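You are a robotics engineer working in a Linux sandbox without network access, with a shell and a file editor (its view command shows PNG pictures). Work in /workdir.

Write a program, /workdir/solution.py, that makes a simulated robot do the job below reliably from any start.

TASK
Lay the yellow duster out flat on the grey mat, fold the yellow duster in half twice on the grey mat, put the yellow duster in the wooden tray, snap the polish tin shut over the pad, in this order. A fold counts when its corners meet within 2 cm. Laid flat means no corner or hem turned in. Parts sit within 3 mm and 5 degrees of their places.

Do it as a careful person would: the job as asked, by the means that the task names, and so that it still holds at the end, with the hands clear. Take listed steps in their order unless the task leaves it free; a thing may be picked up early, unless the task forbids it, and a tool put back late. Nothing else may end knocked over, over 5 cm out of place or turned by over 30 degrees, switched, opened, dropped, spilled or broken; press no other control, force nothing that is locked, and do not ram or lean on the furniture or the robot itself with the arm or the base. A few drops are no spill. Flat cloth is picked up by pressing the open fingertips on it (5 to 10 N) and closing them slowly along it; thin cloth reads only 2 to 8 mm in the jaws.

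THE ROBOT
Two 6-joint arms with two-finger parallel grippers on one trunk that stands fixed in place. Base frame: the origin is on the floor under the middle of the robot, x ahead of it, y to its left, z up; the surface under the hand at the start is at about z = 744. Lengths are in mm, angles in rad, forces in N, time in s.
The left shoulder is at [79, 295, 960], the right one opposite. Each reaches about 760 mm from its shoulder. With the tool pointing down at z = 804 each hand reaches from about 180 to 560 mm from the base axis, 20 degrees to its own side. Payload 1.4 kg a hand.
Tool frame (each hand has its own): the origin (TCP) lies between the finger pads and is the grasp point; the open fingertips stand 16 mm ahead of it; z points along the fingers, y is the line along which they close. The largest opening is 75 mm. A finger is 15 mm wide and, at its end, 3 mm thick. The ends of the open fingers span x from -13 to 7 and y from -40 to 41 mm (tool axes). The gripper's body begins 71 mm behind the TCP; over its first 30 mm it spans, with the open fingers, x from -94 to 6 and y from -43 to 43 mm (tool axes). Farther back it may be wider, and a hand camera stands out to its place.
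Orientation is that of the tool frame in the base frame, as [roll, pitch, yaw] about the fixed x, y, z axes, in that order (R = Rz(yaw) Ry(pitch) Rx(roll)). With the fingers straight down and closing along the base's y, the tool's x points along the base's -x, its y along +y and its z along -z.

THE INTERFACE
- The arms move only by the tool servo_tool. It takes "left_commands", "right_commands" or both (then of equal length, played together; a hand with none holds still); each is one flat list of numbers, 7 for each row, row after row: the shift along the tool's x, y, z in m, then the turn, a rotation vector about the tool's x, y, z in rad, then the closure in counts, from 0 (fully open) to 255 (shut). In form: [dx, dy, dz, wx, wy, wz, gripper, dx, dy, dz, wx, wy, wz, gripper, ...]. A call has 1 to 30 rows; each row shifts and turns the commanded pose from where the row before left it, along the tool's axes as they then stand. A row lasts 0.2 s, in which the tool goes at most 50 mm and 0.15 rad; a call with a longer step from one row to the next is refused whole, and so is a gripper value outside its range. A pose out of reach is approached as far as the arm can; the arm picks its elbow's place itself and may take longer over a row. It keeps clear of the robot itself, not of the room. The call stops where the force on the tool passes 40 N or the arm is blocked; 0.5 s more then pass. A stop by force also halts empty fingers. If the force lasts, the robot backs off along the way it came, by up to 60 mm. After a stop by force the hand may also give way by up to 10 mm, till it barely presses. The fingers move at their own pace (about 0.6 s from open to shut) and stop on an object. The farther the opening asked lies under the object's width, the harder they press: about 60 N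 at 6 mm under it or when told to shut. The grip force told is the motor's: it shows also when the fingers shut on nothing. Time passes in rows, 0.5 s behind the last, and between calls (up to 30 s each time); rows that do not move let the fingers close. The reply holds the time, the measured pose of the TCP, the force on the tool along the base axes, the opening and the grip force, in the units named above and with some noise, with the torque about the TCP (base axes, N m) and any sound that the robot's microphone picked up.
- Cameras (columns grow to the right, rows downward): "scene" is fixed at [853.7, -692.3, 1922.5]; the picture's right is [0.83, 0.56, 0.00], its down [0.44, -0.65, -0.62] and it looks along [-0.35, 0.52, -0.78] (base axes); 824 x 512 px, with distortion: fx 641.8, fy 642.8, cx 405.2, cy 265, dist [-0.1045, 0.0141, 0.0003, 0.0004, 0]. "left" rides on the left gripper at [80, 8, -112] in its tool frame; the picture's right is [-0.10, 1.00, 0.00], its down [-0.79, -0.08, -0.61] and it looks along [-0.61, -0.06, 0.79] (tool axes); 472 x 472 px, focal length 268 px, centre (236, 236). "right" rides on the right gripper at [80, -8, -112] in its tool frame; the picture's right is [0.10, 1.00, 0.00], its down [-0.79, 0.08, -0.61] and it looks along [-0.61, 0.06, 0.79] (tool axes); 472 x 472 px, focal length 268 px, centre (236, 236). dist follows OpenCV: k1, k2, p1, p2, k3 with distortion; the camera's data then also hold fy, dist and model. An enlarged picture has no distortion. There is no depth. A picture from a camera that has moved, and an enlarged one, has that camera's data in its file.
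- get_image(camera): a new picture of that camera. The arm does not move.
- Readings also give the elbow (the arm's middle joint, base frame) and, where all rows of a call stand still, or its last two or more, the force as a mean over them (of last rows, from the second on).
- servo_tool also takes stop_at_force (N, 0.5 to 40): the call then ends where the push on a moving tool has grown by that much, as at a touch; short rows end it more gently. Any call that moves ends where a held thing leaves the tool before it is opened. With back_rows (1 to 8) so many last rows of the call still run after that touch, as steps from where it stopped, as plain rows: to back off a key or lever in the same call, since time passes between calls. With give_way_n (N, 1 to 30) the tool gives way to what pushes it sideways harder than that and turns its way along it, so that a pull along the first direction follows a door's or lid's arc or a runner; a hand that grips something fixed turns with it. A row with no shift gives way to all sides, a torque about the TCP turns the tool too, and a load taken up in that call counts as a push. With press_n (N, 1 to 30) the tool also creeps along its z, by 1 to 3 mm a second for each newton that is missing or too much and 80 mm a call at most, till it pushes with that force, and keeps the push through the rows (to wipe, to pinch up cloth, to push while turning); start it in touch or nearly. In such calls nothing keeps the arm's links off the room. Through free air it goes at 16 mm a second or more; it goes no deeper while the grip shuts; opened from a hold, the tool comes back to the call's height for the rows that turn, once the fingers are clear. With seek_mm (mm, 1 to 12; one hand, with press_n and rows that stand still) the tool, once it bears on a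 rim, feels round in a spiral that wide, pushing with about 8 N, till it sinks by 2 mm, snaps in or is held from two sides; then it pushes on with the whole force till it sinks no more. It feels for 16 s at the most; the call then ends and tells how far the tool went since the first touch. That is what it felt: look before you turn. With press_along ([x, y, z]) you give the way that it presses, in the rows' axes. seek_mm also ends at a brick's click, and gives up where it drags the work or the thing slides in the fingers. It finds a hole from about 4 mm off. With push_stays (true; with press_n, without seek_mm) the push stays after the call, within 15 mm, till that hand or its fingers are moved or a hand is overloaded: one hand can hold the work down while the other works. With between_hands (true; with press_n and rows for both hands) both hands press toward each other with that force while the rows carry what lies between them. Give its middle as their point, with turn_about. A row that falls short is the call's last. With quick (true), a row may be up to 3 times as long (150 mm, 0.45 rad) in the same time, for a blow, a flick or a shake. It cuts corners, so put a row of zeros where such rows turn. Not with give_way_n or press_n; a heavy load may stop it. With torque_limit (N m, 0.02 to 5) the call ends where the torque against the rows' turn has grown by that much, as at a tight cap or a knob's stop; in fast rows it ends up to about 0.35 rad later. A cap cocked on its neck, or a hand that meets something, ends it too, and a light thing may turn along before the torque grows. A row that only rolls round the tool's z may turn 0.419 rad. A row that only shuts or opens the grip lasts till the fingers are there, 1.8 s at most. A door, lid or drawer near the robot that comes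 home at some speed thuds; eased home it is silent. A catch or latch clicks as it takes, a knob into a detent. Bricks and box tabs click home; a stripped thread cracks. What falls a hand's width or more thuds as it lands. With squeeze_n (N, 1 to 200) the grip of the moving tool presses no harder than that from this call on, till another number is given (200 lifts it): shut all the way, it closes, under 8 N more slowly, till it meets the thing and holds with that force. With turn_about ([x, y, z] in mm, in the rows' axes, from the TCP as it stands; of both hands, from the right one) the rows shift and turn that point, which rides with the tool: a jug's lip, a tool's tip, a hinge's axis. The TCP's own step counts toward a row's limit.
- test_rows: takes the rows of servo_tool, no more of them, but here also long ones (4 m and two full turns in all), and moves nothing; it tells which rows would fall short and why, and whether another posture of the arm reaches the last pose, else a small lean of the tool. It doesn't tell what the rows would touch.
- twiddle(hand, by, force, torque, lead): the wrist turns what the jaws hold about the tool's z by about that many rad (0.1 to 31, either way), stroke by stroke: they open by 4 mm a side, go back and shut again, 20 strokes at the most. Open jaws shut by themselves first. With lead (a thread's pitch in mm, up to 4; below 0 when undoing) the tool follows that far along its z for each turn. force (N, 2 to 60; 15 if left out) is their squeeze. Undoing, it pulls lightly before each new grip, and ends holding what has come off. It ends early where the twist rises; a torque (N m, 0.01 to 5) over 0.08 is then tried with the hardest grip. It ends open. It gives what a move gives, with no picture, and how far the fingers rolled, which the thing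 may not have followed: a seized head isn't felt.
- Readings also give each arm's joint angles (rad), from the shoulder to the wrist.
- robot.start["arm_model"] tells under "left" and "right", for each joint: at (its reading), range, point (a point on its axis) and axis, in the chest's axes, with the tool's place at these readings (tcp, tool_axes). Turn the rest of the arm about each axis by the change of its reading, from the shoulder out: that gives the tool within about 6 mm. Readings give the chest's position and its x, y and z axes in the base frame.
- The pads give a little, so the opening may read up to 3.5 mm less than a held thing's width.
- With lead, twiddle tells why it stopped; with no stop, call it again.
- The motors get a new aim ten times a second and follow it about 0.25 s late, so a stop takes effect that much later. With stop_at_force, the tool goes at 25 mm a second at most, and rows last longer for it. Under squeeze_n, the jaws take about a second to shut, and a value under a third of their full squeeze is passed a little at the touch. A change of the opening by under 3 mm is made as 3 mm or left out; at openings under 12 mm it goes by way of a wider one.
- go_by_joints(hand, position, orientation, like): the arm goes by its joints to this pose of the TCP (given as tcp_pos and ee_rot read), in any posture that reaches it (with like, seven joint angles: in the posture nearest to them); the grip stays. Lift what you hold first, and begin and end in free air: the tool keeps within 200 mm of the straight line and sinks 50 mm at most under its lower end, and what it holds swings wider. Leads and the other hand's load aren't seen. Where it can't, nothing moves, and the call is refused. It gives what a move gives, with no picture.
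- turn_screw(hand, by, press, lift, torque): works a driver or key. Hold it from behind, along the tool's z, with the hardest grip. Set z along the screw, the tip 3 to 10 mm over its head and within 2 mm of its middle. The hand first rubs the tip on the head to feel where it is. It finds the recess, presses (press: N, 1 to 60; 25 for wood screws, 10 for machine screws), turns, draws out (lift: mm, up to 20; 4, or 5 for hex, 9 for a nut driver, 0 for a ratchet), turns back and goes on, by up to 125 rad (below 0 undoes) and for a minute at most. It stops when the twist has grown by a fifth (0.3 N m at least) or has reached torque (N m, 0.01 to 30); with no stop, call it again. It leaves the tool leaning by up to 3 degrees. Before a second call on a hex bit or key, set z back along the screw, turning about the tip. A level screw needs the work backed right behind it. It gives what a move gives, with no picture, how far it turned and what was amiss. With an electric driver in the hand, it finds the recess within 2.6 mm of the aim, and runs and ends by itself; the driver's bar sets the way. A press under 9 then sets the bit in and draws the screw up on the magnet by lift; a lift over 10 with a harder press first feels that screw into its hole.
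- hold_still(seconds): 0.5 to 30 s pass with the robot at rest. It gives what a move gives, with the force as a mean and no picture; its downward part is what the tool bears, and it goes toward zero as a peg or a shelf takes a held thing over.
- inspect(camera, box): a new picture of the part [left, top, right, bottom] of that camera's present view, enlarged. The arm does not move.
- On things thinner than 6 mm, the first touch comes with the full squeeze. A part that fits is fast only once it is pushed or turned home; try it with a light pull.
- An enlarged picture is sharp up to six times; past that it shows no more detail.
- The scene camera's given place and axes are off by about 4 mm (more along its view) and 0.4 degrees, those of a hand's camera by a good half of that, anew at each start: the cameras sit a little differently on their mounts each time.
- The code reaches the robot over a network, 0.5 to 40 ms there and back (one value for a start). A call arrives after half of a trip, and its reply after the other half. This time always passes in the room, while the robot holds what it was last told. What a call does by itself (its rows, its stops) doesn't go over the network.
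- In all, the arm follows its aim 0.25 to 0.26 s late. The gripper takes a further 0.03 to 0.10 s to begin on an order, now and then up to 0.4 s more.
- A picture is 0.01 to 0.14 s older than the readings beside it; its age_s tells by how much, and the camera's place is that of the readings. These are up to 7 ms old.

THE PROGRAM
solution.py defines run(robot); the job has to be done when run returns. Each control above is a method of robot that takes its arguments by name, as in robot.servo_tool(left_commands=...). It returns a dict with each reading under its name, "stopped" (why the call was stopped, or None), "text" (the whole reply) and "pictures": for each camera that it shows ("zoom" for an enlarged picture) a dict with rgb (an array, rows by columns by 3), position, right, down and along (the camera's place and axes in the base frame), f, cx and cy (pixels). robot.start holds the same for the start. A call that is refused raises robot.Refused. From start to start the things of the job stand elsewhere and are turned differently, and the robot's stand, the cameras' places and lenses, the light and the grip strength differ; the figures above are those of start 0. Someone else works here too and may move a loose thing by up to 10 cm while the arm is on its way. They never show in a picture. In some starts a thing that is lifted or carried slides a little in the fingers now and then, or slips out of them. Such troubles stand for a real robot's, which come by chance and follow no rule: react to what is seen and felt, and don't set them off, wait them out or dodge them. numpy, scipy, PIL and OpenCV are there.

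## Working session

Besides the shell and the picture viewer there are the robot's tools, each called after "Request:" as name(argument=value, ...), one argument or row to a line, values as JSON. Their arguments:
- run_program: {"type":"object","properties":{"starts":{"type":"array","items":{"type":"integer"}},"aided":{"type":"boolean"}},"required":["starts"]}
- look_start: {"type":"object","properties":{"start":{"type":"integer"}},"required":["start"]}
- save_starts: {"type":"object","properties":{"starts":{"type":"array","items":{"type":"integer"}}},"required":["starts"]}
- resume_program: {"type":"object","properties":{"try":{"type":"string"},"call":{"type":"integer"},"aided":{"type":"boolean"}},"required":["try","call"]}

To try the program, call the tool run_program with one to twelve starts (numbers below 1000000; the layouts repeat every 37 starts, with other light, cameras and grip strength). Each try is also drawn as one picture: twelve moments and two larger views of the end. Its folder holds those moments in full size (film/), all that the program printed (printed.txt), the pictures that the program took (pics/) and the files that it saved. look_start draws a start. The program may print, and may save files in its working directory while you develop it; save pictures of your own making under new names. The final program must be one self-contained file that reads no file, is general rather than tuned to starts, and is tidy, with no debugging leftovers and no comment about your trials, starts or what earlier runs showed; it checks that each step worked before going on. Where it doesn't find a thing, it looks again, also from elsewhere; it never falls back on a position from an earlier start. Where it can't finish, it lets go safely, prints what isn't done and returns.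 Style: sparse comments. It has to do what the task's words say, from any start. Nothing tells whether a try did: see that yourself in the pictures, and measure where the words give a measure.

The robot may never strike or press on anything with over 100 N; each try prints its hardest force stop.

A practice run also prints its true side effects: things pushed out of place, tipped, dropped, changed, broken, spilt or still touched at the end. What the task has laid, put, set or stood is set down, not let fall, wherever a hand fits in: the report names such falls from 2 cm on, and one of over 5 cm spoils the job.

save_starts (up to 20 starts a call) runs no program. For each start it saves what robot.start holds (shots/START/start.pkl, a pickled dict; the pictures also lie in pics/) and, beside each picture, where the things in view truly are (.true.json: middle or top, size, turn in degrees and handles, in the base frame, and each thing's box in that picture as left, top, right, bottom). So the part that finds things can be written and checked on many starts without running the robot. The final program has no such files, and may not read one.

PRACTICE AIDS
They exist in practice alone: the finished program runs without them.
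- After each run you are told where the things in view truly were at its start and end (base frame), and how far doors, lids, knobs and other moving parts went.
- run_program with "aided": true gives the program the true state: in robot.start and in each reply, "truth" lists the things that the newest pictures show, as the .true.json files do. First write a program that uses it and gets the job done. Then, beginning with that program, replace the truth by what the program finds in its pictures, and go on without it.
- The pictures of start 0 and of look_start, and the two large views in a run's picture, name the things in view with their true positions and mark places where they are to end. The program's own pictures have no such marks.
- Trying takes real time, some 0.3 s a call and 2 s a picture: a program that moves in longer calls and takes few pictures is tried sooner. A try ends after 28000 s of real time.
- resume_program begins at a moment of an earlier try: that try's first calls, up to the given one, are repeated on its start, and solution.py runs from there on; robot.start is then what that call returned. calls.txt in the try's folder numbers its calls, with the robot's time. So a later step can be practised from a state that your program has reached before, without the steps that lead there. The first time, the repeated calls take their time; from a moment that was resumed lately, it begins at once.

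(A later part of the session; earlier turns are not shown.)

```bash
cd /workdir; cat src/30_outline.py; cat dev/debug.py
```

```text
# ---------------------------------------------------------------- outlines

def filled(mask):
    contours, _ = cv2.findContours(mask.astype(np.uint8), cv2.RETR_EXTERNAL, cv2.CHAIN_APPROX_NONE)
    return cv2.drawContours(np.zeros(mask.shape, np.uint8), contours, -1, 1, cv2.FILLED) > 0


def fit_line(points):
    middle = points.mean(0)
    direction = np.linalg.svd(points - middle, full_matrices=False)[2][0]
    return middle, direction * np.sign(direction @ (points[-1] - points[0]))


def crossing(first, second):
    return first[0] + first[1] * ((second[0] - first[0]) @ across(second[1])) / (first[1] @ across(second[1]) + 1e-9)


def straight_run(points, slack=6):
    """The chord from the first point as far as the points keep to a straight line."""
    for end in range(10, len(points), 3):
        if abs((points[:end] - points[0]) @ across(unit(points[end] - points[0]))).max() > slack:
            return points[end - 3] - points[0]
    return points[-1] - points[0]


class Tip:
    """A place on the rim; its quality tells how much it looks like one of the duster's corners."""

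    def __init__(self, outline, index):
        sides = [outline.rim[(index + way * np.arange(200)) % len(outline.rim)] for way in (1, -1)]
        lines = [fit_line(side[5:26]) for side in sides]
        self.point = outline.rim[index]
        self.angle = (heading(lines[1][1]) - heading(lines[0][1])) % (2 * np.pi)
        self.inward = toward(heading(lines[0][1]) + self.angle / 2)
        self.hems = [straight_run(side) for side in sides]
        self.blunt = norm(crossing(*lines) - self.point)
        if self.blunt < 9 and abs(self.angle - np.pi / 2) < 0.45:
            self.point = crossing(*lines)
        square = np.exp(-((self.angle - np.pi / 2) / 0.35) ** 2 - (max(self.blunt - 4, 0) / 7) ** 2)
        straight = np.mean([min(norm(hem) / 120, 1) for hem in self.hems])
        self.quality = max(square * (0.4 + 0.6 * straight), float(np.interp(self.angle, (1.1, 2.6), (0.45, 0))))

    def link(self, other):
        """How likely the other tip is the next corner along one of this one's hems."""
        chord = other.point - self.point
        fits = max(np.exp(-(wrap(heading(hem) - heading(chord)) / 0.22) ** 2) * min(norm(hem) / norm(chord), 1) ** 0.5
                   for hem in self.hems)
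        return self.quality * fits * np.interp(norm(chord), (120, 320, 375, 410), (0, 1, 1, 0))


class Outline:
    """Where a thing lies: of its colour in some view and of another in none."""

    CELL = 2

    def __init__(self, frame, views, colour=View.yellow, z=MAT_Z + 2, thinnest=1):
        self.grid, self.views = Grid(frame, 560, self.CELL), views
        level = self.grid.level(z)
        seen, bare = np.zeros((2, *level.shape[:2]), bool)
        for view in views:
            thing = filled(colour(view))
            seen |= view.sample(thing, level) > 0.5
            bare |= view.sample(~thing & ~view.hidden, level) > 0.5
        self.mask = filled(largest(grown(shrunk(seen & ~bare, thinnest), thinnest)))
        self.area = self.mask.sum() * self.CELL ** 2
        if self.area < 2500:
            raise Setback('it is not in sight')
        contour = max(cv2.findContours(self.mask.astype(np.uint8), cv2.RETR_EXTERNAL, cv2.CHAIN_APPROX_NONE)[0],
                      key=len)[:, 0]
        self.rim, self.sure = self.traced(contour, grown(bare, 3)[contour[:, 1], contour[:, 0]])
        self.points = self.grid.points[self.mask]
        self.centre = self.points.mean(0)

    def traced(self, contour, sure):
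        """The rim anticlockwise in steps of one cell, and where it borders on bare table."""
        rim = gaussian_filter1d(self.grid.place(contour), 1.2, axis=0, mode='wrap')
        if cv2.contourArea(rim.astype(np.float32), True) < 0:
            rim, sure = rim[::-1], sure[::-1]
        way = np.r_[0, np.cumsum(np.linalg.norm(np.diff(rim, axis=0), axis=1))]
        steps = np.arange(0, way[-1], self.CELL)
        return np.c_[np.interp(steps, way, rim[:, 0]), np.interp(steps, way, rim[:, 1])], np.interp(steps, way, sure) > 0.5

    def strayed(self, other):
        """How far most of the rim lies from the other outline's."""
        rim = self.rim[self.sure] if self.sure.any() else self.rim
        return np.median(np.linalg.norm(rim[::4, None] - other.rim, axis=2).min(1))

    def distance(self, point):
        return np.linalg.norm(self.rim - point, axis=1).min()

    def corner(self, guess, inward, reach=20):
        """The corner near the guess whose edges face against these two directions."""
        along = np.roll(self.rim, -3, 0) - np.roll(self.rim, 3, 0)
        facing = np.c_[-along[:, 1], along[:, 0]] @ inward.T / (np.linalg.norm(along, axis=1, keepdims=True) + 1e-9)
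        for _ in range(2):
            local = (self.rim - guess) @ inward.T
            on_edge = self.sure[:, None] & (facing > 0.85) & (abs(local) < reach) & (abs(local[:, ::-1] - 28) < 24)
            guess = guess + [np.median(local[on, k]) if on.sum() > 4 else 0 for k, on in enumerate(on_edge.T)] @ inward
            reach = 12
        return guess

    def right_end(self, yaw, depth):
        """The near and far corner at the right end of a strip that lies about square with the yaw, and its frame."""
        best = (-1, None, None)
        for frame in (Frame((0, 0), yaw + swing) for swing in np.arange(-0.36, 0.37, 0.02)):
            x, y = frame.local(self.rim[self.sure]).T
            x, y = x[y < y.min() + 100], y[y < y.min() + 100]
            end = np.median(y[y < y.min() + 12])
            near, far = np.percentile(x, (8, 92))
            near, far = (near, near + depth) if near < np.median(x) - depth / 2 and far - near < depth - 15 else (far - depth, far)
            support = (np.minimum.reduce([abs(x - near), abs(x - far), abs(y - end)]) < 3).sum()
            if support > best[0]:
                best = (support, frame, frame.world([(near, end), (far, end)]))
        _, frame, guesses = best
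        return [self.corner(guess, np.array([way * frame.x, frame.y])) for guess, way in zip(guesses, (1, -1))], frame

    def tips(self):
        """The places where the rim sticks out, and plain places between them."""
        ahead, behind = (np.roll(self.rim, shift, 0) - self.rim for shift in (-18, 18))
        angles = (np.arctan2(behind[:, 1], behind[:, 0]) - np.arctan2(ahead[:, 1], ahead[:, 0])) % (2 * np.pi)
        free, found = self.sure & (angles < 3.4), []
        for index in np.argsort(angles):
            if free[index]:
                found.append(Tip(self, index))
                free[np.arange(index - 20, index + 21) % len(free)] = False
        return found


class Rectangle:
    """The four straight edges that fit an outline; the corners run anticlockwise from the near left one."""

    def __init__(self, outline, frame):
        rim = outline.rim
        corners = cv2.boxPoints(cv2.minAreaRect(rim.astype(np.float32))).astype(float)
        angles = [(heading(corner - corners.mean(0)) - frame.yaw - np.pi / 2) % (2 * np.pi) for corner in corners]
        corners = corners[np.argsort(angles)]
        for slack in (30, 12, 6):
            lines = []
            for start, end in zip(corners, np.roll(corners, -1, 0)):
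                along, off = ((rim - start) @ np.c_[unit(end - start), across(unit(end - start))]).T
                near = (abs(along / norm(end - start) - 0.5) < 0.42) & (abs(off) < slack) & outline.sure
                lines.append(fit_line(rim[near]) if near.sum() > 10 else (start, unit(end - start)))
            corners = np.array([crossing(lines[i - 1], lines[i]) for i in range(4)])
        self.corners, self.centre = corners, corners.mean(0)
        self.edges = np.roll(corners, -1, 0) - corners
        self.lengths = np.linalg.norm(self.edges, axis=1)
        self.width, self.depth = self.lengths[0::2].mean(), self.lengths[1::2].mean()
        self.yaw = heading(self.edges[1] - self.edges[3])
        border = np.vstack([corner + np.outer(np.linspace(0, 1, 60), edge) for corner, edge in zip(corners, self.edges)])
        apart = np.linalg.norm(border[:, None] - rim, axis=2)
        self.dent = max(apart.min(0)[outline.sure].max(initial=0), apart.min(1)[outline.sure[apart.argmin(1)]].max(initial=0))

    def misfit(self, first, second):
        """How far the edges are from having these two lengths in turn."""
        return min(abs(self.lengths - sides).max() for sides in ([first, second] * 2, [second, first] * 2))

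    def inward(self, corner):
        """The directions of the two edges that leave a corner."""
        return np.array([unit(self.edges[corner]), across(unit(self.edges[corner]))])

    def middle(self, edge):
        """An edge's middle and the direction along it."""
        return self.corners[edge] + self.edges[edge] / 2, unit(self.edges[edge])


def best_path(gain):
    """The columns of the way down the rows that gains most, and its mean gain."""
    total, moves = np.zeros(gain.shape[1]), []
    for row in gain[::-1]:
        options = np.array([np.roll(total, -move) - 0.5 * abs(move) for move in (-1, 0, 1)])
        options[0, 0] = options[2, -1] = -np.inf
        total = options.max(0) + row
        moves.append(options.argmax(0) - 1)
    path = [total.argmax()]
    for move in moves[:0:-1]:
        path.append(path[-1] + move[path[-1]])
    return np.array(path), total.max() / len(gain)


def top_edge(view, start, along, inward, z):
    """How far inward of the start the innermost edge runs that shows as a sharp step to a darker outside."""
    cell = 0.5
    ways, depths = np.arange(0, 56, cell), np.arange(-14, 54, cell)
    points = start + ways[:, None, None] * along + depths[:, None] * inward
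    points = np.dstack([points, np.full(points.shape[:2], z)])
    light = np.where(view.sample(view.hidden, points) < 0.5, view.sample(view.light, points), np.nan)
    fine, broad = (gaussian_filter(light, (1.5, width), order=(0, 1)) for width in (0.8, 3))
    step = np.nan_to_num(fine - broad)
    gain = np.clip(step / (1.5 * np.median(abs(step[:, depths > 20])) + 1e-4), -1, 5)
    places = []
    for _ in range(5):
        path, sharpness = best_path(gain)
        DBG.append((points[np.arange(len(path)), path], sharpness, np.percentile(depths[path[:60]], 10))) #dev
        if sharpness < 2.4:
            break
        places.append(np.percentile(depths[path[:60]], 10))
        gain[abs(np.arange(len(depths)) - path[:, None]) < 4] = -1
    return max(places, default=0.0)


def far_edge(view, start, inward, z):
    """How far inward of the start the duster begins."""
    depths = np.arange(-18, 40, 0.5)
    points = start + depths[:, None] * inward + np.arange(-1.5, 2)[:, None, None] * across(inward)
    bare = view.sample(~view.yellow(), np.dstack([points, np.full(points.shape[:2], z)])) > 0.5
    return depths[0] + 0.5 * np.median(bare.sum(1))


# ---- dev hooks
import time as _t, pickle as _p
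np.set_printoptions(linewidth=220,suppress=True,precision=1)
_LOG=open('log.txt','w'); _S={'n':0,'truth':None,'img':0,'t0':_t.time(),'time':0}
def note(*a): print(*[round(x,2) if isinstance(x,float) else x for x in a],file=_LOG,flush=True)
LIMIT=[700,2400]
class Watchdog(BaseException): pass
class Spy:
    def __init__(s,r): s.r=r; s.start=r.start; s.Refused=r.Refused; _S['truth']=r.start.get('truth')
    def __getattr__(s,name):
        f=getattr(s.r,name)
        def call(**k):
            if _S['n']>LIMIT[0] or _t.time()-_S['t0']>LIMIT[1]: raise Watchdog()
            t=_t.time(); r=f(**k); _S['n']+=1
            if r.get('truth'): _S['truth']=r['truth']
            if 'time_s' in r:
                _S['time']=r['time_s']
                extra=[l for l in r['text'].split('\n') if l and not l.startswith(('left_','right_','chest','time_s','left joints','right joints','taken'))]
                hs=[h for h in HANDS if h+'_commands' in k] or [k.get('hand','left')]
                note(f"  #{_S['n']} {name} t={r['time_s']} w={_t.time()-_S['t0']:.0f}",len(k.get(hs[0]+'_commands',[]))//7,{a:b for a,b in k.items() if 'commands' not in a and a!='press_along'} or '',*[f"{h[0]}{np.round(r[h+'_tcp_pos']).astype(int).tolist()} F{np.round(r[h+'_contact_force']).astype(int).tolist()} g{r[h+'_finger_gap']}" for h in hs],*extra)
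            return r
        return call
def true(name):
    return next((x for x in (_S['truth'] or []) if x['name']==name and 'centre' in x),None)
def show(bench,o,marks=(),tag=''):
    g=Grid(Frame(bench.mat.world((0,40)),bench.mat.yaw+np.pi/2),350,1.4); L=g.level(MAT_Z+2)[::-1,:][::1,::-1][:, :]
    L=g.level(MAT_Z+2)[:,::-1]
    def px(p):
        q=(g.frame.local(p)-g.ticks[0])/g.cell; return (int(round(len(g.ticks)-1-q[0])),int(round(q[1])))
    im=np.zeros(L.shape,np.float32); done=np.zeros(L.shape[:2],bool)
    for v in o.views[::-1]:
        c=np.dstack([v.sample(v.rgb[...,i],L) for i in (2,1,0)]); ok=(v.sample(~v.hidden|v.yellow(),L)>.5)&~done
        im[ok]=c[ok]; done|=ok
    im=np.ascontiguousarray(np.clip(np.nan_to_num(im)*1.3,0,255).astype(np.uint8))
    for p,s in zip(o.rim,o.sure): cv2.circle(im,px(p),0,(0,255,0) if s else (0,0,255))
    d=true('yellow duster'); _S['img']+=1; s=f"{_S['img']} #{_S['n']} t={_S['time']:.0f} A={o.area/SIDE**2:.2f}"
    if d:
        for i,c in enumerate(d['own_corners']):
            cv2.circle(im,px(c),3,(255,0,255),-1); cv2.putText(im,f'{i}:{c[2]-744:.0f}',px(c),0,.45,(255,255,255),1)
        note('VIEW',s,'corners',np.array(d['own_corners']).astype(int).tolist(),'open',d['lies_open'],'top',d['top_z']); s+=f" open={d['lies_open']}"
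    else: note('VIEW',s)
    for h in HANDS: cv2.drawMarker(im,px(bench.rig.tip(h)),(255,255,0),cv2.MARKER_CROSS,10,1)
    for m in marks: cv2.drawMarker(im,px(m),(0,0,255),cv2.MARKER_TILTED_CROSS,10,1)
    cv2.putText(im,s+' '+tag,(4,im.shape[0]-8),0,.55,(255,255,255),1)
    cv2.imwrite(f"v{_S['img']:02d}.jpg",im)
    _p.dump(dict(rim=o.rim,sure=o.sure,mask=np.packbits(o.mask),shape=o.mask.shape,mat=(bench.mat.origin,bench.mat.yaw),truth=d),open(f"o{_S['img']:02d}.pkl",'wb'))
def snap(b,name,hand=None):
    rig=b.rig; _S['img']+=1
    if hand: v=rig.look(hand)
    else:
        P=[rig.tip(h)+d for h in HANDS if b.hands.holds(h) for d in (vec(0,0,80),vec(0,0,-100))]+[at(b.bench.mat.world((x,y)),744) for x in (-200,100) for y in (220,-120)]
        v=rig.zoom_on(P)
    cv2.imwrite(f"v{_S['img']:02d}.jpg",cv2.putText(v.rgb[...,::-1].copy(),name,(4,40),0,.7,(255,255,255),1))
    d=true('yellow duster')
    if d: note('SNAP',_S['img'],name,'corners',np.array(d['own_corners']).astype(int).tolist(),'open',d['lies_open'],'top',d['top_z'],*[rig.tip(h) for h in HANDS])
def run(robot):
    import traceback
    _S['t0']=_t.time()
    try: main(Spy(robot))
    except (Exception,Watchdog): note(traceback.format_exc()); print(traceback.format_exc().strip().split('\n')[-1])
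def dump(views,tip,*a):
    d=true('yellow duster'); C=np.array(d['own_corners']) if d else np.zeros((0,3)); ims=[]
    for v in views:
        im=v.rgb[...,::-1].copy()
        cv2.drawMarker(im,tuple(int(x) for x in v.project(tip)),(0,0,255),cv2.MARKER_TILTED_CROSS,12,1)
        for i,c in enumerate(C): cv2.putText(im,str(i),tuple(int(x) for x in np.clip(v.project(c),-99,9999)),0,.6,(255,0,255),2)
        ims.append(cv2.resize(im,(int(im.shape[1]*472/im.shape[0]),472)))
    _S['img']+=1; cv2.imwrite(f"v{_S['img']:02d}.jpg",np.hstack(ims))
    note('TIP',_S['img'],tip,*a,'corners',C.astype(int).tolist(),'err',C[C[:,2].argmin()]-tip if len(C) else '')
def ready(robot,cls=None):
    b=(cls or Bench)(robot); rig=b.rig; key=str(np.round(rig.scene.position,1).tolist())
    _r.seed(key+str(robot.start.get('time_s',0))+str(_t.time()))
    if key in CALIB and robot.start.get('time_s',0)>1:
        c=CALIB[key]; rig.errors={h:np.array(c[h]) for h in HANDS}; rig.scene_error=np.array(c['scene']); b.usual=dict(rig.errors); rig.mat=b.mat=Frame(*c['mat']); b.work=Frame((0,0),b.mat.yaw)
    else: b.find_mat(); b.calibrate()
    open('calib.txt','w').write(repr({key:dict({h:rig.errors[h].tolist() for h in HANDS},scene=rig.scene_error.tolist(),mat=(b.mat.origin.tolist(),b.mat.yaw),work=(b.work.origin.tolist(),b.work.yaw))}))
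    return b
import random as _r
def variant(name,options):
    v=_r.choice(options); note('VARIANT',name,v); return v
def measure():
    d=true('yellow duster')
    if not d: return ''
    C=np.array(d['own_corners']); D=np.linalg.norm(C[:,None]-C,axis=2)+1e4*np.eye(4)
    return f"TRUE {C.astype(int).tolist()} pairs {np.sort(D,1)[:,0].round()} all {D[D<1e4].max():.0f} top {d['top_z']}"
def keep(t,tag,view):
    _S['img']+=1
    _p.dump(dict(tag=tag,rgb=view.rgb,position=view.position,axes=view.axes,focal=view.focal,centre=view.centre,dist=view.dist,hidden=view.hidden,truth=_S['truth'],pose=t.rig.pose(LEFT),gap=t.rig.gap(LEFT),mat=t.bench.mat.origin),open(f"k{_S['img']:02d}.pkl",'wb'))
    cv2.imwrite(f"k{_S['img']:02d}.jpg",view.rgb[...,::-1])
def fault(s): note('FAULT',s)
def peek(rig,hand,tag,point=None,half=75):
    tip,R=rig.pose(hand); p=tip if point is None else point
    eye=vec(80,8 if hand==LEFT else -8,-112)-TIP; s=1 if hand==LEFT else -1
    ax=np.array([[-.1*s,1,0],[-.79,-.08*s,-.61],[-.61,-.06*s,.79]]); l=ax@((p-tip)@R-eye); c=236+268*l[:2]/l[2]
    c=np.clip(c,half,472-half)
    im=rig.picture(hand,[c[0]-half,c[1]-half,c[0]+half,c[1]+half])['rgb'][...,::-1].copy(); _S['img']+=1
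    cv2.imwrite(f"p{hand[0]}{_S['img']:02d}.jpg",cv2.putText(im,tag,(4,70),0,1.2,(255,255,255),2))
    note('PEEK',_S['img'],hand,tag,tip,rig.gap(hand),rig.force(hand),measure())
def closeup(b,o):
    v=b.rig.zoom_on([at(p,750) for p in o.rim[::5]]); _S['img']+=1
    cv2.imwrite(f"v{_S['img']:02d}.jpg",v.rgb[...,::-1]); note('SNAP',_S['img'],'closeup')

def lidstate(R,name='polish tin lid'):
    l,t=true(name),true('polish tin')
    if not(l and t): return 'none'
    d=np.subtract(l['centre'],t['centre'])
    return f"TRUE off {(d[:2]@R[:2,:2]).round(1).tolist()} z {l['centre'][2]} tilt {l['tilt']} tin {t['centre']} {t['tilt']}"
def zoomed(t,tag,point,radius):
    rig=t.rig; tip,R=rig.pose(LEFT); eye=vec(80,8,-112)-TIP
    ax=np.array([[-.1,1,0],[-.79,-.08,-.61],[-.61,-.06,.79]]); l=ax@((point-tip)@R-eye); c=236+268*l[:2]/l[2]; h=268*radius/l[2]*1.1
    c=np.clip(c,h,472-h); keep(t,'z'+tag,rig.look(LEFT,[c[0]-h,c[1]-h,c[0]+h,c[1]+h]))
def released(b,tag):
    b.rig.picture(SCENE,[0,0,824,512]) if 0 else b.rig.picture(SCENE)
    d=true('yellow duster')
    if not d: return
    C=np.array(d['own_corners'])
    if tag=='before':
        _S['held']=[int(np.argmin(np.linalg.norm(C-b.rig.tip(h),axis=1))) for h in HANDS]
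        _S['dist']=[int(norm(C[i]-b.rig.tip(h))) for i,h in zip(_S['held'],HANDS)]; _S['C']=C
    else: note('RELEASED dist',_S['dist'],'z',[int(C[i,2]-744) for i in _S['held']],'moved',[(C[i]-_S['C'][i])[:2].astype(int).tolist() for i in _S['held']])
def flatness(d,o):
    s=Rectangle(o,d.bench.work); return 'lengths',s.lengths,'dent',float(s.dent),'area',float(o.area/SIDE**2),'yaw',s.yaw*57.3,measure()
def marked(view,spots,tag):
    im=view.rgb[...,::-1].copy(); P=view.project(spots[[0,0,-1,-1],[0,-1,-1,0]]).round().astype(np.int32); cv2.polylines(im,[P],True,(0,0,255)); _S['img']+=1
    cv2.imwrite(f"pr{_S['img']:02d}.jpg",cv2.putText(im,tag,(4,70),0,1.2,(255,255,255),2)); note('PEEK',_S['img'],'right raised',tag,measure())
def layers(flat=None):
    if flat:
        F=np.array(flat['own_corners']); m=F[:,:2].mean(0); _S['order']=[int(np.argmax((F[:,:2]-m)@q)) for q in ([-1,-1],[1,-1],[1,1],[-1,1])]
    d=true('yellow duster')
    return np.array(d['own_corners'])[_S['order']] if d and 'order' in _S else None
DBG=[]
def pack_view(v): return dict(rgb=v.rgb,position=v.position,axes=v.axes,focal=v.focal,centre=v.centre,dist=v.dist,hidden=v.hidden)
def keeps(t,hand,views,K,top):
    _S['img']+=1; L=layers(); v=views[1]
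    _p.dump(dict(hand=hand,L=L,corner=(K.origin,K.yaw),views=[pack_view(v) for v in views]),open(f"g{_S['img']:02d}.pkl",'wb'))
    grid=Grid(Frame(K.world((-30,25)),K.yaw),60,0.4); Lv=grid.level(PACK_Z)
    im=np.nan_to_num(np.dstack([v.sample(v.rgb[...,i],Lv) for i in (2,1,0)])); im=np.ascontiguousarray(np.clip(im*1.25,0,255).astype(np.uint8))
    px=lambda p:tuple(int(x) for x in (grid.frame.local(p)-grid.ticks[0])/grid.cell)
    for pts,s,p in DBG:
        for q in pts[::4]: cv2.circle(im,px(q),0,(0,0,255) if s>=2.4 else (255,0,0))
    cv2.circle(im,px(K.origin),3,(255,0,0),-1); cv2.circle(im,px(K.world((-top[0],top[1]))),3,(0,0,255),-1)
    im=np.ascontiguousarray(im[::-1]); cv2.putText(im,f'{-top[0]:.0f},{top[1]:.0f} '+(str((L[3]-L[:3]).round().astype(int)[:,:2].tolist()).replace(' ','') if L is not None else ''),(3,294),0,.4,(255,255,255),1)
    cv2.imwrite(f"g{_S['img']:02d}.jpg",im); note('GLIMPSE',_S['img'],*[f'{p:.0f}:{s:.1f}' for _,s,p in DBG])
def corner_shots(d,corners,tag):
    if not V.get('shots'): return
    vs=[d.rig.zoom_on([at(c+s,748) for s in itertools.product((-45,45),repeat=2)]) for c in corners]; _S['img']+=1
    _p.dump(dict(tag=tag,corners=corners,truth=true('yellow duster'),views=[pack_view(v) for v in vs]),open(f"c{_S['img']:02d}.pkl",'wb'))
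    cv2.imwrite(f"c{_S['img']:02d}.jpg",np.hstack([cv2.resize(v.rgb[...,::-1],(412,256)) for v in vs])); note('CORNERS',_S['img'],tag)
V={}
```

```bash
cd /workdir; cat dev/sm.py dev/fl.py dev/mt.py dev/x9.py; python3 dev/sm.py 075 32 34 38 | cut -c1-220 | head -120
```

```text
import sys,re,glob,numpy as np
run=sys.argv[1]
for s in sys.argv[2:] or sorted((d.split('start')[1] for d in glob.glob(f'runs/{run}_start*')),key=int):
    o=[]
    for l in open(f'runs/{run}_start{s}/log.txt'):
        w=l.split()
        if not w: continue
        m=re.search(r'TRUE (\[\[.*?\]\]) pairs (\[.*?\]) all (\d+)',l)
        if w[0]=='VARIANT': o.append(w[1]+w[2])
        elif w[0]=='TRAILED': o.append('t%d'%float(w[1])+('>' if float(w[2])>0 else ''))
        elif w[0]=='LAY': o.append('OUT' if w[1]=='out' else 'p')
        elif w[0] in('UNFOLD','RETRIEVE','TIN'): o.append(w[0])
        elif 'Watchdog' in l and 'raise' not in l or 'Error' in l or 'Refused' in l: o.append('!!'+l.strip()[-70:])
        elif w[0]=='FETCH': o.append('F'+w[2][0])
        elif w[0]=='FLAT': o.append('FLAT'+(str((np.array(eval(m.group(1)))[:,2]-744).tolist()).replace(' ','') if m else ''))
        elif w[0]=='STRIP': o.append('strip'+(str(sorted(set(np.array(m.group(2)[1:-1].split(),float).astype(int).tolist()))) if m else '')+'/d%d'%float(re.search(r'dent (\S+)',l).group(1)))
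        elif w[0] in('PACK','STOWED'): o.append(w[0]+':'+(m.group(3) if m else '')+'/d%d'%float(re.search(r'dent (\S+)',l).group(1)))
        elif w[0]=='TRIM': o.append('\n     '+w[1][0]+w[2]+' '+re.sub(' +',' ',l[l.index('['):l.index('corner')].replace(', ',','))+(m.group(3) if m else ''))
        elif w[0]=='CLAMP': o.append('clamp'+w[1]+':'+(m.group(3) if m else ''))
        elif w[0]=='PEEK' and w[3]=='raised': o.append('peel'+w[5])
        elif w[0] in('SETBACK','FAULT','GAVE'): o.append('!'+' '.join(w[1:])[:38])
    print('==',s,' '.join(o))
import sys,re,glob,numpy as np
for run in sys.argv[1:]:
  for d in sorted(glob.glob(f'runs/{run}_start*')):
    last=None; flat=None
    for l in open(d+'/log.txt'):
        if l.startswith('VIEW'): last=l
        m=re.search(r'TRUE (\[\[.*?\]\]) pairs (\[.*?\]) all (\d+)',l)
        if l.startswith('FLAT') and m:
            C=np.array(eval(m.group(1))); o=[int(np.argmax((C[:,:2]-C[:,:2].mean(0))@q)) for q in ([-1,1],[-1,-1],[1,-1],[1,1])]; C=C[o]
            flat=f"{d[5:]} v{last.split()[1]} o{last.split('open')[1].split()[0]} d{float(re.search(r'dent (\S+)',l).group(1)):.0f} zNL,NR,FR,FL {(C[:,2]-744).tolist()} N,R,F,L {np.linalg.norm(C-np.roll(C,-1,0),axis=1).round().astype(int).tolist()}"
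        if l.startswith('STRIP') and flat and m:
            S=np.array(eval(m.group(1)))[o]
            print(flat.replace(', ',','),'=> L',str((S[3]-S[0]).tolist()).replace(' ',''),S[0,2]-744,'R',str((S[2]-S[1]).tolist()).replace(' ',''),S[1,2]-744,'d%d'%float(re.search(r'dent (\S+)',l).group(1))); flat=None
import sys,glob,cv2,numpy as np,os
# mt.py out H cols files...
out,H,cols=sys.argv[1],int(sys.argv[2]),int(sys.argv[3]); fs=sys.argv[4:]
ims=[]
for f in fs:
    i=cv2.imread(f); i=cv2.resize(i,(int(i.shape[1]*H/i.shape[0]),H),interpolation=cv2.INTER_AREA)
    cv2.putText(i,f.replace('runs/','').replace('start','').replace('.jpg','').replace('.png',''),(3,14),0,.45,(255,255,255),1); ims.append(i)
rows=[np.hstack(ims[i:i+cols]) for i in range(0,len(ims),cols)]
W=max(r.shape[1] for r in rows)
cv2.imwrite(out,np.vstack([np.pad(r,((0,0),(0,W-r.shape[1]),(0,0))) for r in rows]))
ROUNDS,TIMES=14,6
V={'shots':1}
def main(robot):
    LIMIT[:]=[1800,1750]
    j=Job.__new__(Job); j.bench=ready(robot); j.done=0
    try: j.do_duster()
    except Setback as e: note('GAVE UP',e); j.bench.park()
    LIMIT[1]+=250
    j.do_tin(); j.bench.park(); note('TIN',lidstate(np.eye(3)))
== 32 FF p t172 p t239 OUT FLAT[7,7,6,14] strip[19, 20]/d9 peel0.00 
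     r3 [-5,-2,5] [-7,2,7] [-22,5,19] top [14. 2.5] bared 0.0 29 !the fingers do not catch the duster UNFOLD p t131 p t113 p FT p t135 p t130 p t265 OUT !!<run_path>.Watchdog
== 34 p t141 p t218 p t271> OUT OUT FLAT[1,1,3,1] strip[18, 32]/d20 !the first fold is not neat UNFOLD t108 OUT p !the duster slipped out of the fingers p t53 p FT p !the duster slipped out of the fingers p !the duster h
== 38 FF p t101> p t-84 p t137 p t217 OUT OUT p t252 OUT FLAT[14,1,4,1] !the duster slipped out of the fingers p t170 FT p t-193 p t-74 p t190> p t245 OUT OUT !!<run_path>.Watchdog
```

```bash
cd /workdir; cat src/40_bench.py; cat src/20_rig.py
```

```text
# ---------------------------------------------------------------- the workplace

ARM_SPREAD = vec(*[0.03] * 6, *[6] * 3, *[0.004] * 3, *[2] * 3)
PARKED = {LEFT: (vec(330, 330, 1040), tool(0, 0.2), OPEN), RIGHT: (vec(330, -330, 1040), tool(0, 0.2), OPEN)}
STAY = (None, None, None)


class Bench:
    """The robot at the table, and where the mat lies."""

    def __init__(self, robot):
        self.rig = Rig(robot)
        self.mat = self.work = None
        self.usual = {}

    def find_mat(self):
        rig = self.rig
        for attempt in range(3):
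            view = rig.masked(View(rig.picture(SCENE)), SCENE)
            rough = rough_mat(view)

            def model(x):
                return [(view.moved(turn(x[:3]), view.position, x[3:6]), Frame(rough.origin + x[6:8], rough.yaw + x[8]))]

            fit, support = fit_to_rim(model, vec(*[0.005] * 3, *[4] * 3, 30, 30, 0.1), (14, 6, 3), 0.5)
            if support >= 25:
                rig.scene_error, self.mat = fit[:6], model(fit)[0][1]
                rig.mat, self.work = self.mat, Frame((0, 0), self.mat.yaw)
                return
            rig.go({hand: (tip + [-70, 0, 60 * attempt], R, grip) for hand, (tip, R, grip) in PARKED.items()})
        raise Setback('the grey mat is not in sight')

    def calibrate(self):
        """Learns how each arm's readings are off, from several views of the mat's edges."""
        rig = self.rig
        tours = {LEFT: [(170, 200, 300, 0.4), (-20, 250, 240, -0.3), (60, 330, 380, 0.2), (100, 150, 400, -0.3)],
                 RIGHT: [(170, -190, 300, -0.3), (-80, -220, 240, 0.4), (130, 130, 330, 0.0), (60, -150, 420, 0.2)]}
        seen = {hand: [] for hand in HANDS}
        for stops in zip(*tours.values()):
            goals = {}
            for hand, (x, y, height, swing) in zip(tours, stops):
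                target = at(self.mat.world((x, y)), MAT_Z)
                goals[hand] = (*rig.viewpoint(hand, target, height, bearing(hand, target) + swing), OPEN)
            rig.move(goals, rest=1)
            for hand in HANDS:
                seen[hand].append((rig.masked(View(rig.picture(hand)), hand), rig.reading(hand)))
        for hand in HANDS:
            def model(x):
                return [(rig.corrected(view, hand, reading, x), self.mat) for view, reading in seen[hand]]

            errors, support = fit_to_rim(model, ARM_SPREAD, (36, 16, 6, 3), 0.7)
            note('calibrated', hand, np.degrees(errors[:6]), errors[6:9], np.degrees(errors[9:12]), errors[12:], support)
            if support < 80:
                raise Setback("the mat's edges are not in sight")
            rig.errors[hand] = self.usual[hand] = errors

    def sighted(self, hand):
        """The hand's view; the mat's edges in it tell how the arm is off in this posture."""
        rig = self.rig
        view, reading = View(rig.picture(hand)), rig.reading(hand)
        view.hidden = rig.masked(rig.corrected(view, hand, reading, rig.errors[hand]), hand).hidden

        def errors(change):
            return self.usual[hand] + np.r_[change, np.zeros(6)]

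        change, support = fit_to_rim(lambda x: [(rig.corrected(view, hand, reading, errors(x)), self.mat)],
                                     vec(*[0.008] * 6, *[2] * 3), (12, 4), 0.7)
        rig.errors[hand] = self.usual[hand] #dev
        before = rig.pose(hand) #dev
        rig.errors[hand] = errors(change * (support >= 20))
        note('  sighted', hand, support, rig.tip(hand) - before[0], 57.3 * before[1] @ turn_between(before[1], rig.pose(hand)[1]))
        return rig.corrected(view, hand, reading, rig.errors[hand])

    def on_mat(self, points, margin=0):
        return (abs(self.mat.local(points)) < MAT_HALF - margin).all()

    def clears(self, tip, R):
        """Whether the hand keeps off the mat and off what stands beside it."""
        parts = tip + (np.vstack([PALM, box((-100, 10), (-66, 66), (-101, -200)), HAND_CAMERA]) - TIP) @ R.T
        side = self.mat.local(parts)[:, 1]
        return (parts[:, 2] - MAT_Z > np.select([side > MAT_HALF[1] + 15, side < -MAT_HALF[1] - 55], [36, 155], 12)).all()

    def overlook(self, hand, point, height=420):
        target = at(point, MAT_Z)
        return (*self.rig.viewpoint(hand, target, height, bearing(hand, target) / 2), OPEN)

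    def scene_view(self, xs=(-300, 300), ys=(-290, 520)):
        corners = [at(self.mat.world(corner), MAT_Z) for corner in itertools.product(xs, ys)]
        return self.rig.look(SCENE, self.rig.window(self.rig.scene, corners))

    def peering(self, hand, frame, target):
        """A pose for a close, slanting view of the target from the frame's right and, if possible, its far side."""
        for ahead, azimuth, aside in itertools.product(np.arange(-0.4, 0.9, 0.15), (1.9, 1.55, 1.2, 0.85), (0, -0.25, 0.25)):
            R, sight = tool(frame.yaw + azimuth), unit(at(ahead * frame.x + 0.55 * frame.y, -1))
            seen = R @ unit(vec(-0.22, aside, 1))
            R = turn(unit(np.cross(seen, sight)) * np.arccos(seen @ sight)) @ R
            tip = target - 235 * sight - R @ (EYE - TIP)
            if self.rig.fits(hand, tip, R, 0.08) and self.clears(tip, R):
                note('PEERING', hand, float(ahead), azimuth, aside)
                return tip, R, OPEN
        raise Setback('the arm cannot look there')

    def press(self, hand, goal=STAY, rows=5, force=8, **options):
        """Presses straight down while the rows run."""
        down = [round(float(v), 3) for v in -UP @ self.rig.pose(hand)[1]]
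        return self.rig.move({hand: goal}, rows=rows, press_n=force, press_along=down, **options)

    def touch(self, hand, force=8):
        """Sinks until the fingertips bear on something, and tells at what height."""
        for _ in range(4):
            before = self.rig.tip(hand)[2]
            self.press(hand, force=force)
            if self.rig.force(hand)[2] > force / 2 or abs(self.rig.tip(hand)[2] - before) < 1:
                break
        return self.rig.tip(hand)[2]

    def park(self, hands=HANDS):
        rig = self.rig
        rig.go({hand: [(at(rig.tip(hand), max(rig.tip(hand)[2], 900)), None, None), PARKED[hand]] for hand in hands})


# ---------------------------------------------------------------- the robot

def box(xs, ys, zs):
    return np.array(list(itertools.product(xs, ys, zs)), float)


def closure(gap):
    return 255 * (1 - gap / FULL_GAP)


SHUT, OPEN = 255.0, 0.0
TRUNK_PLATE = box((-30, 175), (-410, 410), (805, 860))
HAND_BODY = box((-100, 10), (-66, 66), (-62, -200))
PALM = box((-94, 6), (-43, 43), (-71,))
HAND_CAMERA = box((0, 105), (-32, 32), (-92, -150))
FINGER = np.vstack([box((-14, 8), (-1, 5), (18,)), box((-50, 8), (-1, 28), (-62,))])
EYE = vec(80, 0, -112)
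WALLS = vec(450, 664)


class Rig:
    """The robot, with its readings corrected by what the cameras showed."""

    def __init__(self, robot):
        self.robot, self.state = robot, robot.start
        self.errors = {hand: np.zeros(15) for hand in HANDS}
        self.scene_error, self.mat = np.zeros(6), None
        self.scene = View(robot.start['pictures'].get(SCENE) or self.picture(SCENE))
        self.grip = {hand: SHUT if self.state[hand + '_grasp_force'] > 5 else closure(self.gap(hand))
                     for hand in HANDS}

    def gap(self, hand):
        return float(np.clip(self.state[hand + '_finger_gap'], 0, FULL_GAP))

    def force(self, hand):
        return np.array(self.state[hand + '_contact_force'], float)

    def torque(self, hand):
        return np.array(self.state[hand + '_torque'], float)

    def reading(self, hand):
        R = Rotation.from_euler('xyz', self.state[hand + '_ee_rot']).as_matrix()
        return self.state[hand + '_tcp_pos'] + R @ TIP, R

    def pose(self, hand):
        tip, R = with_offsets(hand, *self.reading(hand), self.errors[hand][:6])
        return tip + self.errors[hand][6:9], R

    def tip(self, hand):
        return self.pose(hand)[0]

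    def as_read(self, hand, tip, R):
        return with_offsets(hand, tip - self.errors[hand][6:9], R, -self.errors[hand][:6])

    def reaches(self, hand, tip, R, margin=0.05):
        parts = tip + (np.vstack([EYE, PALM]) - TIP) @ R.T
        if ((parts[:, 0] < [208] + [186] * len(PALM)) & (parts[:, 2] < 895)).any() or posture(hand, tip, R)[2] < 0:
            return False
        return posture(hand, *self.as_read(hand, tip, R))[2] > margin

    def fits(self, hand, tip, R, margin=0.05, leeway=0):
        """Whether the arm reaches the pose and keeps off the walls behind the table and at its left."""
        parts = tip + (np.vstack([HAND_BODY, HAND_CAMERA]) - TIP) @ R.T
        farthest = np.vstack([self.mat.local(parts), self.mat.local(posture(hand, tip, R)[0][3]) + 62])
        return (farthest < WALLS + leeway).all() and self.reaches(hand, tip, R, margin)

    def leaned(self, hand, tip, R, margin=0.05):
        """R, leaned away from the shoulder as far as it takes to reach the tip."""
        axis = at(-across(toward(bearing(hand, tip))), 0)
        for angle in np.arange(0, 1.7, 0.025):
            if self.reaches(hand, tip, turn(axis * angle) @ R, margin):
                return turn(axis * angle) @ R
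        return R

    def course(self, goals, step, rows, pace):
        """For each hand the (tip, R, grip) that lead through its goals in short steps."""
        paths = {hand: [(*self.pose(hand), self.grip[hand])] for hand in goals}
        for stage in range(max(map(len, goals.values()))):
            legs, count = {}, rows
            for hand, path in paths.items():
                goal = goals[hand][stage] if stage < len(goals[hand]) else (None, None, None)
                tip, R, grip = (old if new is None else new for old, new in zip(path[-1], goal))
                moves = goal[0] is not None or goal[1] is not None
                start = attitude(hand, *path[-1][:2])
                spin = attitude(hand, tip, self.leaned(hand, tip, R) if moves else R) - start
                legs[hand] = (path[-1][0], start, path[-1][2], tip - path[-1][0], spin, grip - path[-1][2], moves)
                count = max(count, int(np.ceil(max(norm(tip - path[-1][0]) / step, norm(spin) / 0.13) / pace)))
            for hand, (tip, start, grip, shift, spin, squeeze, moves) in legs.items():
                for share in np.arange(1, count + 1) / count:
                    there, turned = tip + shift * share, from_attitude(start + spin * share)
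                    paths[hand].append((there, self.leaned(hand, there, turned, 0.02) if moves else turned,
                                        grip + squeeze * share))
        return paths

    def move(self, goals, step=42, rows=1, rest=0, **options):
        """Takes each hand through its (tip, R, grip) goals; None keeps a part as it is."""
        goals = {hand: goal if isinstance(goal, list) else [goal] for hand, goal in goals.items()}
        pace = 3 if options.get('quick') else 1
        paths = self.course(goals, step, rows, pace)
        for hand, path in paths.items():
            if min(posture(hand, tip, R)[2] for tip, R, _ in path) < -0.2:
                raise Setback(f'the way is out of the {hand} arm\'s reach')
        read = [[(*self.as_read(hand, tip, R), grip) for tip, R, grip in path] for hand, path in paths.items()]
        commands = []
        for before, after in itertools.pairwise(zip(*read)):
            legs = [(R0, tip1 - R1 @ TIP - tip0 + R0 @ TIP, turn_between(R0, R1), np.clip(grip, 0, 255))
                    for (tip0, R0, _), (tip1, R1, grip) in zip(before, after)]
            size = max(max(norm(shift) / 49, norm(spin) / 0.148) for _, shift, spin, _ in legs)
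            parts = max(1, int(np.ceil(size / pace)))
            for part in range(parts):
                commands.append([[*(shift @ R @ turn(spin * part / parts) / parts / 1000), *(spin / parts), grip]
                                 for R, shift, spin, grip in legs])
        commands += [[[0] * 6 + row[6:] for row in commands[-1]]] * rest
        for first in range(0, len(commands), 30):
            batch = np.round(commands[first:first + 30], 6)
            self.state = self.robot.servo_tool(
                **{hand + '_commands': batch[:, i].ravel().tolist() for i, hand in enumerate(goals)}, **options)
            self.grip.update(zip(goals, batch[-1, :, 6]))
            if self.state['stopped']:
                break
        return self.state['stopped']

    def go(self, goals, **options):
        """A move through free air; it has to arrive."""
        goals = {hand: goal if isinstance(goal, list) else [goal] for hand, goal in goals.items()}
        ends = {hand: goal[-1][0] for hand, goal in goals.items() if goal[-1][0] is not None}
        for _ in range(3):
            stopped = self.move(goals, **options)
            if not stopped and all(norm(self.tip(hand) - end) < 30 for hand, end in ends.items()):
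                return
            goals = {hand: self.remaining(hand, goal) for hand, goal in goals.items()}
        raise Setback('the arm was stopped on its way')

    def remaining(self, hand, goal):
        placed = [i for i, (tip, _, _) in enumerate(goal) if tip is not None]
        return goal[min(placed, key=lambda i: norm(goal[i][0] - self.tip(hand)), default=0):]

    def settle(self, goals, within=1.5):
        for _ in range(3):
            if all(norm(self.tip(hand) - goal[0]) < within for hand, goal in goals.items()):
                break
            self.move(goals)

    def picture(self, camera, window=None):
        if window is None:
            return self.robot.get_image(camera=camera)['pictures'][camera]
        return self.robot.inspect(camera=camera, box=[int(v) for v in window])['pictures']['zoom']

    def corrected(self, view, hand, reading, errors):
        tip, R = with_offsets(hand, *reading, errors[:6])
        view = view.moved(turn(reading[1] @ errors[9:12]), view.position, reading[1] @ errors[12:])
        return view.moved(R @ reading[1].T, reading[0], tip + errors[6:9] - reading[0])

    def look(self, camera, window=None):
        view = View(self.picture(camera, window))
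        if camera == SCENE:
            view = view.moved(turn(self.scene_error[:3]), view.position, self.scene_error[3:])
        else:
            view = self.corrected(view, camera, self.reading(camera), self.errors[camera])
        return self.masked(view, camera)

    def masked(self, view, camera):
        """Marks where the robot itself stands in the picture."""
        scale = view.focal[0] / 268
        view.hide(TRUNK_PLATE, 4 * scale)
        for hand in HANDS:
            tip, R = self.pose(hand)
            parts = [(FINGER + [0, self.gap(hand) / 2, 0]) * [1, side, 1] for side in (-1, 1)] + [HAND_BODY]
            for part in parts + [HAND_CAMERA] * (hand != camera):
                view.hide(tip + (part - TIP) @ R.T, scale * (7 if hand == camera else 2))
            if hand != camera:
                cube = box(*[(-50, 50)] * 3)
                for ends in itertools.pairwise(posture(hand, tip, R)[0][:5]):
                    view.hide(np.vstack([end + cube for end in ends]), 1)
        return view

    def zoom_on(self, points): #dev
        return self.look(SCENE, self.window(self.scene, points)) #dev
 #dev
    def window(self, view, points):
        """The part of the view that holds these points."""
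        pixels, size = view.project(points), view.rgb.shape[1::-1]
        low, high = np.clip(pixels.min(0), 0, np.subtract(size, 60)), np.clip(pixels.max(0), 60, size)
        return [*low, *np.maximum(high, low + 60)]

    def viewpoint(self, hand, target, height, azimuth):
        """A pose from which the hand's camera, about this high above the target, sees it clear of the fingers."""
        options = itertools.product(np.arange(-0.2, 0.9, 0.05), (0.25, 0.15, 0.05), (1, 0.9, 0.8, 0.7))
        for tilt, ahead, scale in sorted(options, key=lambda o: abs(o[0] + 0.1) - 2 * o[1] - 2 * o[2]):
            R, sight = tool(azimuth, tilt), tool(azimuth, tilt + ahead)[:, 2]
            tip = target + sight * scale * height / sight[2] - R @ (EYE - TIP)
            if self.fits(hand, tip, R, 0.08):
                return tip, R
        raise Setback('the arm cannot look there')
```

```bash
cd /workdir; python3 dev/sm.py 075 | cut -c1-700; python3 dev/fl.py 075 074 073 072 071 070 069 068 067 066 065 064 063 062 2>/dev/null | cut -c1-200
```

```text
== 30 p t103 OUT OUT FLAT[1,1,4,2] strip[3]/d4 peel0.00 
     r3 [3,4,2] [11,-3,0] [12,12,10] top [-2. 10.5] bared -1.5 20 PACK:20/d11 PACK:20/d12 clamp12.6:20 STOWED:16/d13 
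     l0 [3,2,3] [11,-7,2] [11,4,11] top [-0.5 9.5] bared 1.0 16 TIN
== 32 FF p t172 p t239 OUT FLAT[7,7,6,14] strip[19, 20]/d9 peel0.00 
     r3 [-5,-2,5] [-7,2,7] [-22,5,19] top [14. 2.5] bared 0.0 29 !the fingers do not catch the duster UNFOLD p t131 p t113 p FT p t135 p t130 p t265 OUT !!<run_path>.Watchdog
== 34 p t141 p t218 p t271> OUT OUT FLAT[1,1,3,1] strip[18, 32]/d20 !the first fold is not neat UNFOLD t108 OUT p !the duster slipped out of the fingers p t53 p FT p !the duster slipped out of the fingers p !the duster has been moved p FT p t226 OUT !the duster is out of reach OUT !the duster is out of reach p t283 OUT !!<run_path>.Watchdog
== 36 FF p t125 p t187> OUT FLAT[2,1,1,2] strip[3, 6]/d13 peel0.00 
     r3 [1,-1,1] [0,-15,0] [5,3,8] top [-1. 12.5] bared 3.5 20 PACK:20/d12 PACK:20/d11 clamp13.0:20 STOWED:17/d9 
     l0 [0,-1,1] [1,-13,2] [2,3,9] top [ 0. 13.] bared 1.5 17 TIN
== 38 FF p t101> p t-84 p t137 p t217 OUT OUT p t252 OUT FLAT[14,1,4,1] !the duster slipped out of the fingers p t170 FT p t-193 p t-74 p t190> p t245 OUT OUT !!<run_path>.Watchdog
== 41 FF p t66> p t138 p FT p t246 OUT FLAT[4,11,1,6] strip[6, 21]/d5 peel0.00 
     r3 [1,3,1] [-14,8,4] [-6,-7,6] top [ 8. 11.5] bared 2.25 17 PACK:17/d6 PACK:17/d6 clamp4.2:17 STOWED:19/d10 
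     l0 [1,0,2] [-12,7,4] [-1,-8,3] top [2.5 4. ] bared 0.0 19 !the lid is not in the fingers TIN
== 43 p t96 FT p t217 OUT FLAT[2,2,1,1] strip[10, 12]/d3 peel0.00 
     r3 [1,3,2] [5,6,2] [4,0,4] top [ 1.5 10.4] bared 0.0 8 PACK:8/d5 PACK:8/d5 clamp3.6:8 STOWED:7/d4 
     l0 [1,0,2] [6,0,4] [4,-1,5] top [2. 2.5] bared 0.0 7 TIN
== 46 FF p t302 OUT p t186 OUT OUT p t308 OUT OUT p t249 OUT OUT p t230 OUT !the duster does not lie flat OUT OUT p t297 OUT OUT p t236 OUT !!<run_path>.Watchdog
== 47 p t149 p t220 OUT FLAT[4,1,1,1] strip[6, 7]/d3 peel0.00 
     r3 [2,1,4] [2,5,5] [2,-1,6] top [ 1. 13.] bared 0.5 7 PACK:7/d5 PACK:7/d5 clamp4.1:7 STOWED:9/d6 
     l0 [2,0,5] [4,1,6] [3,-1,8] top [1.5 2.5] bared 0.0 9 !the fingers do not get round the lid TIN
== 53 p t129 FT p t203 OUT FLAT[1,3,1,16] strip[4, 28]/d8 peel0.00 
     r3 [4,3,1] [-19,10,3] [-13,4,10] top [ 8.5 18. ] bared -0.5 24 
     r2 [4,2,1] [-18,11,3] [-8,9,17] top [-1. 18.4] bared -0.5 24 
     r1 [3,2,1] [-18,11,3] [-12,7,21] top [ 1.5 21. ] bared 1.25 25 
     r0 [3,1,1] [-17,11,3] [-4,12,16] top [ 2. 14.5] bared 0.0 22 PACK:22/d8 PACK:22/d10 clamp3.8:22 STOWED:22/d10 
     l0 [3,0,2] [-17,9,3] [-5,11,15] top [-0.5 17.4] bared 0.5 22 !the pad is not in the fingers TIN
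== 56 FF p t71> p t209 p t253 OUT OUT FLAT[5,3,1,1] strip[22, 32]/d16 !the first fold is not neat UNFOLD t192 p t266 OUT FLAT[2,4,1,11] strip[5, 14]/d5 peel0.11 
     r3 [-2,-3,6] [7,-6,11] [-179,153,15] top [-0.5 -4.5] bared 0.0 245 PACK:245/d13 !the second fold is not neat UNFOLD p t137 !!<run_path>.Watchdog
== 66 p t133 p t225 OUT FLAT[4,1,1,12] strip[7, 21]/d5 peel0.00 
     r3 [4,4,3] [0,6,13] [9,20,4] top [-2. 16.9] bared 5.0 22 
     r2 [5,5,3] [0,8,13] [8,23,8] top [-1. 13.5] bared 2.25 26 PACK:26/d7 PACK:26/d6 !the fingers do not catch the duster PACK:24/d8 clamp5.9:22 STOWED:23/d10 !the duster has come out of its folds RETRIEVE p t212 FT p t85> p t260 p t208 OUT OUT !!<run_path>.Watchdog
075_start30 v28 o0.98 d5 zNL,NR,FR,FL [2,1,1,4] N,R,F,L [357,352,354,352] => L [1,1,3] 1 R [0,1,3] 5 d4
075_start32 v21 o0.98 d10 zNL,NR,FR,FL [7,6,14,7] N,R,F,L [339,351,348,342] => L [11,2,17] 1 R [-11,-2,15] 1 d9
075_start34 v33 o0.98 d7 zNL,NR,FR,FL [1,3,1,1] N,R,F,L [349,352,345,354] => L [1,18,0] 1 R [27,16,-3] 4 d20
075_start36 v21 o1.0 d5 zNL,NR,FR,FL [2,2,1,1] N,R,F,L [358,352,344,354] => L [-2,-5,2] 2 R [1,2,2] 1 d13
075_start41 v27 o1.0 d7 zNL,NR,FR,FL [1,6,4,11] N,R,F,L [357,356,334,346] => L [-6,-17,10] 4 R [2,1,6] 1 d5
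075_start43 v21 o0.99 d6 zNL,NR,FR,FL [2,2,1,1] N,R,F,L [359,348,345,356] => L [1,-9,4] 1 R [-3,-2,11] 1 d3
075_start47 v19 o0.99 d8 zNL,NR,FR,FL [1,1,4,1] N,R,F,L [358,352,347,356] => L [0,-6,2] 1 R [3,-2,6] 1 d3
075_start53 v22 o0.98 d7 zNL,NR,FR,FL [1,3,1,16] N,R,F,L [358,353,332,333] => L [-14,-18,16] 1 R [3,2,0] 1 d8
075_start56 v41 o0.99 d8 zNL,NR,FR,FL [1,1,3,5] N,R,F,L [357,355,337,357] => L [-28,15,5] 4 R [2,22,4] 1 d16
075_start56 v71 o0.98 d9 zNL,NR,FR,FL [4,1,11,2] N,R,F,L [349,350,338,352] => L [2,-3,4] 2 R [-7,4,11] 2 d5
075_start66 v19 o1.0 d10 zNL,NR,FR,FL [1,1,4,12] N,R,F,L [358,354,342,342] => L [-12,-12,13] 1 R [5,4,3] 2 d5
```

```bash
cd /workdir; for s in 32 38 41 53 56 66 30 36 43 47 34; do grep -h "^CORNERS" runs/075_start$s/log.txt | tr '\n' ' '; echo " <- $s"; done; ls runs/075_start53 | head -80 | tr '\n' ' '
```

```text
CORNERS 22 flat CORNERS 28 strip  <- 32
CORNERS 50 flat  <- 38
CORNERS 28 flat CORNERS 34 strip  <- 41
CORNERS 23 flat CORNERS 29 strip  <- 53
CORNERS 42 flat CORNERS 49 strip CORNERS 72 flat CORNERS 78 strip  <- 56
CORNERS 20 flat CORNERS 26 strip  <- 66
CORNERS 29 flat CORNERS 35 strip  <- 30
CORNERS 22 flat CORNERS 28 strip  <- 36
CORNERS 22 flat CORNERS 28 strip  <- 43
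CORNERS 20 flat CORNERS 26 strip  <- 47
CORNERS 34 flat CORNERS 40 strip  <- 34
c23.jpg c23.pkl c29.jpg c29.pkl calib.txt calls.txt film film.png g40.jpg g40.pkl g43.jpg g43.pkl g45.jpg g45.pkl g47.jpg g47.pkl g56.jpg g56.pkl k57.jpg k57.pkl k58.jpg k58.pkl k59.jpg k59.pkl k60.jpg k60.pkl k61.jpg k61.pkl k62.jpg k62.pkl k63.jpg k63.pkl k64.jpg k64.pkl k65.jpg k65.pkl k66.jpg k66.pkl log.txt o01.pkl o02.pkl o04.pkl o05.pkl o06.pkl o07.pkl o08.pkl o10.pkl o11.pkl o12.pkl o13.pkl o14.pkl o15.pkl o17.pkl o18.pkl o20.pkl o22.pkl o24.pkl o25.pkl o26.pkl o28.pkl o30.pkl o31.pkl o32.pkl o33.pkl o36.pkl o37.pkl o39.pkl o41.pkl o42.pkl o44.pkl o46.pkl o48.pkl o49.pkl o50.pkl o51.pkl o52.pkl o54.pkl pics pl19.jpg pl53.jpg 
```

```bash
cd /workdir; python3 dev/mt.py /tmp/a.jpg 256 1 runs/075_start32/c22.jpg runs/075_start38/c50.jpg runs/075_start41/c28.jpg runs/075_start53/c23.jpg runs/075_start56/c72.jpg runs/075_start66/c20.jpg runs/075_start47/c20.jpg
```

```text
(no output)
```

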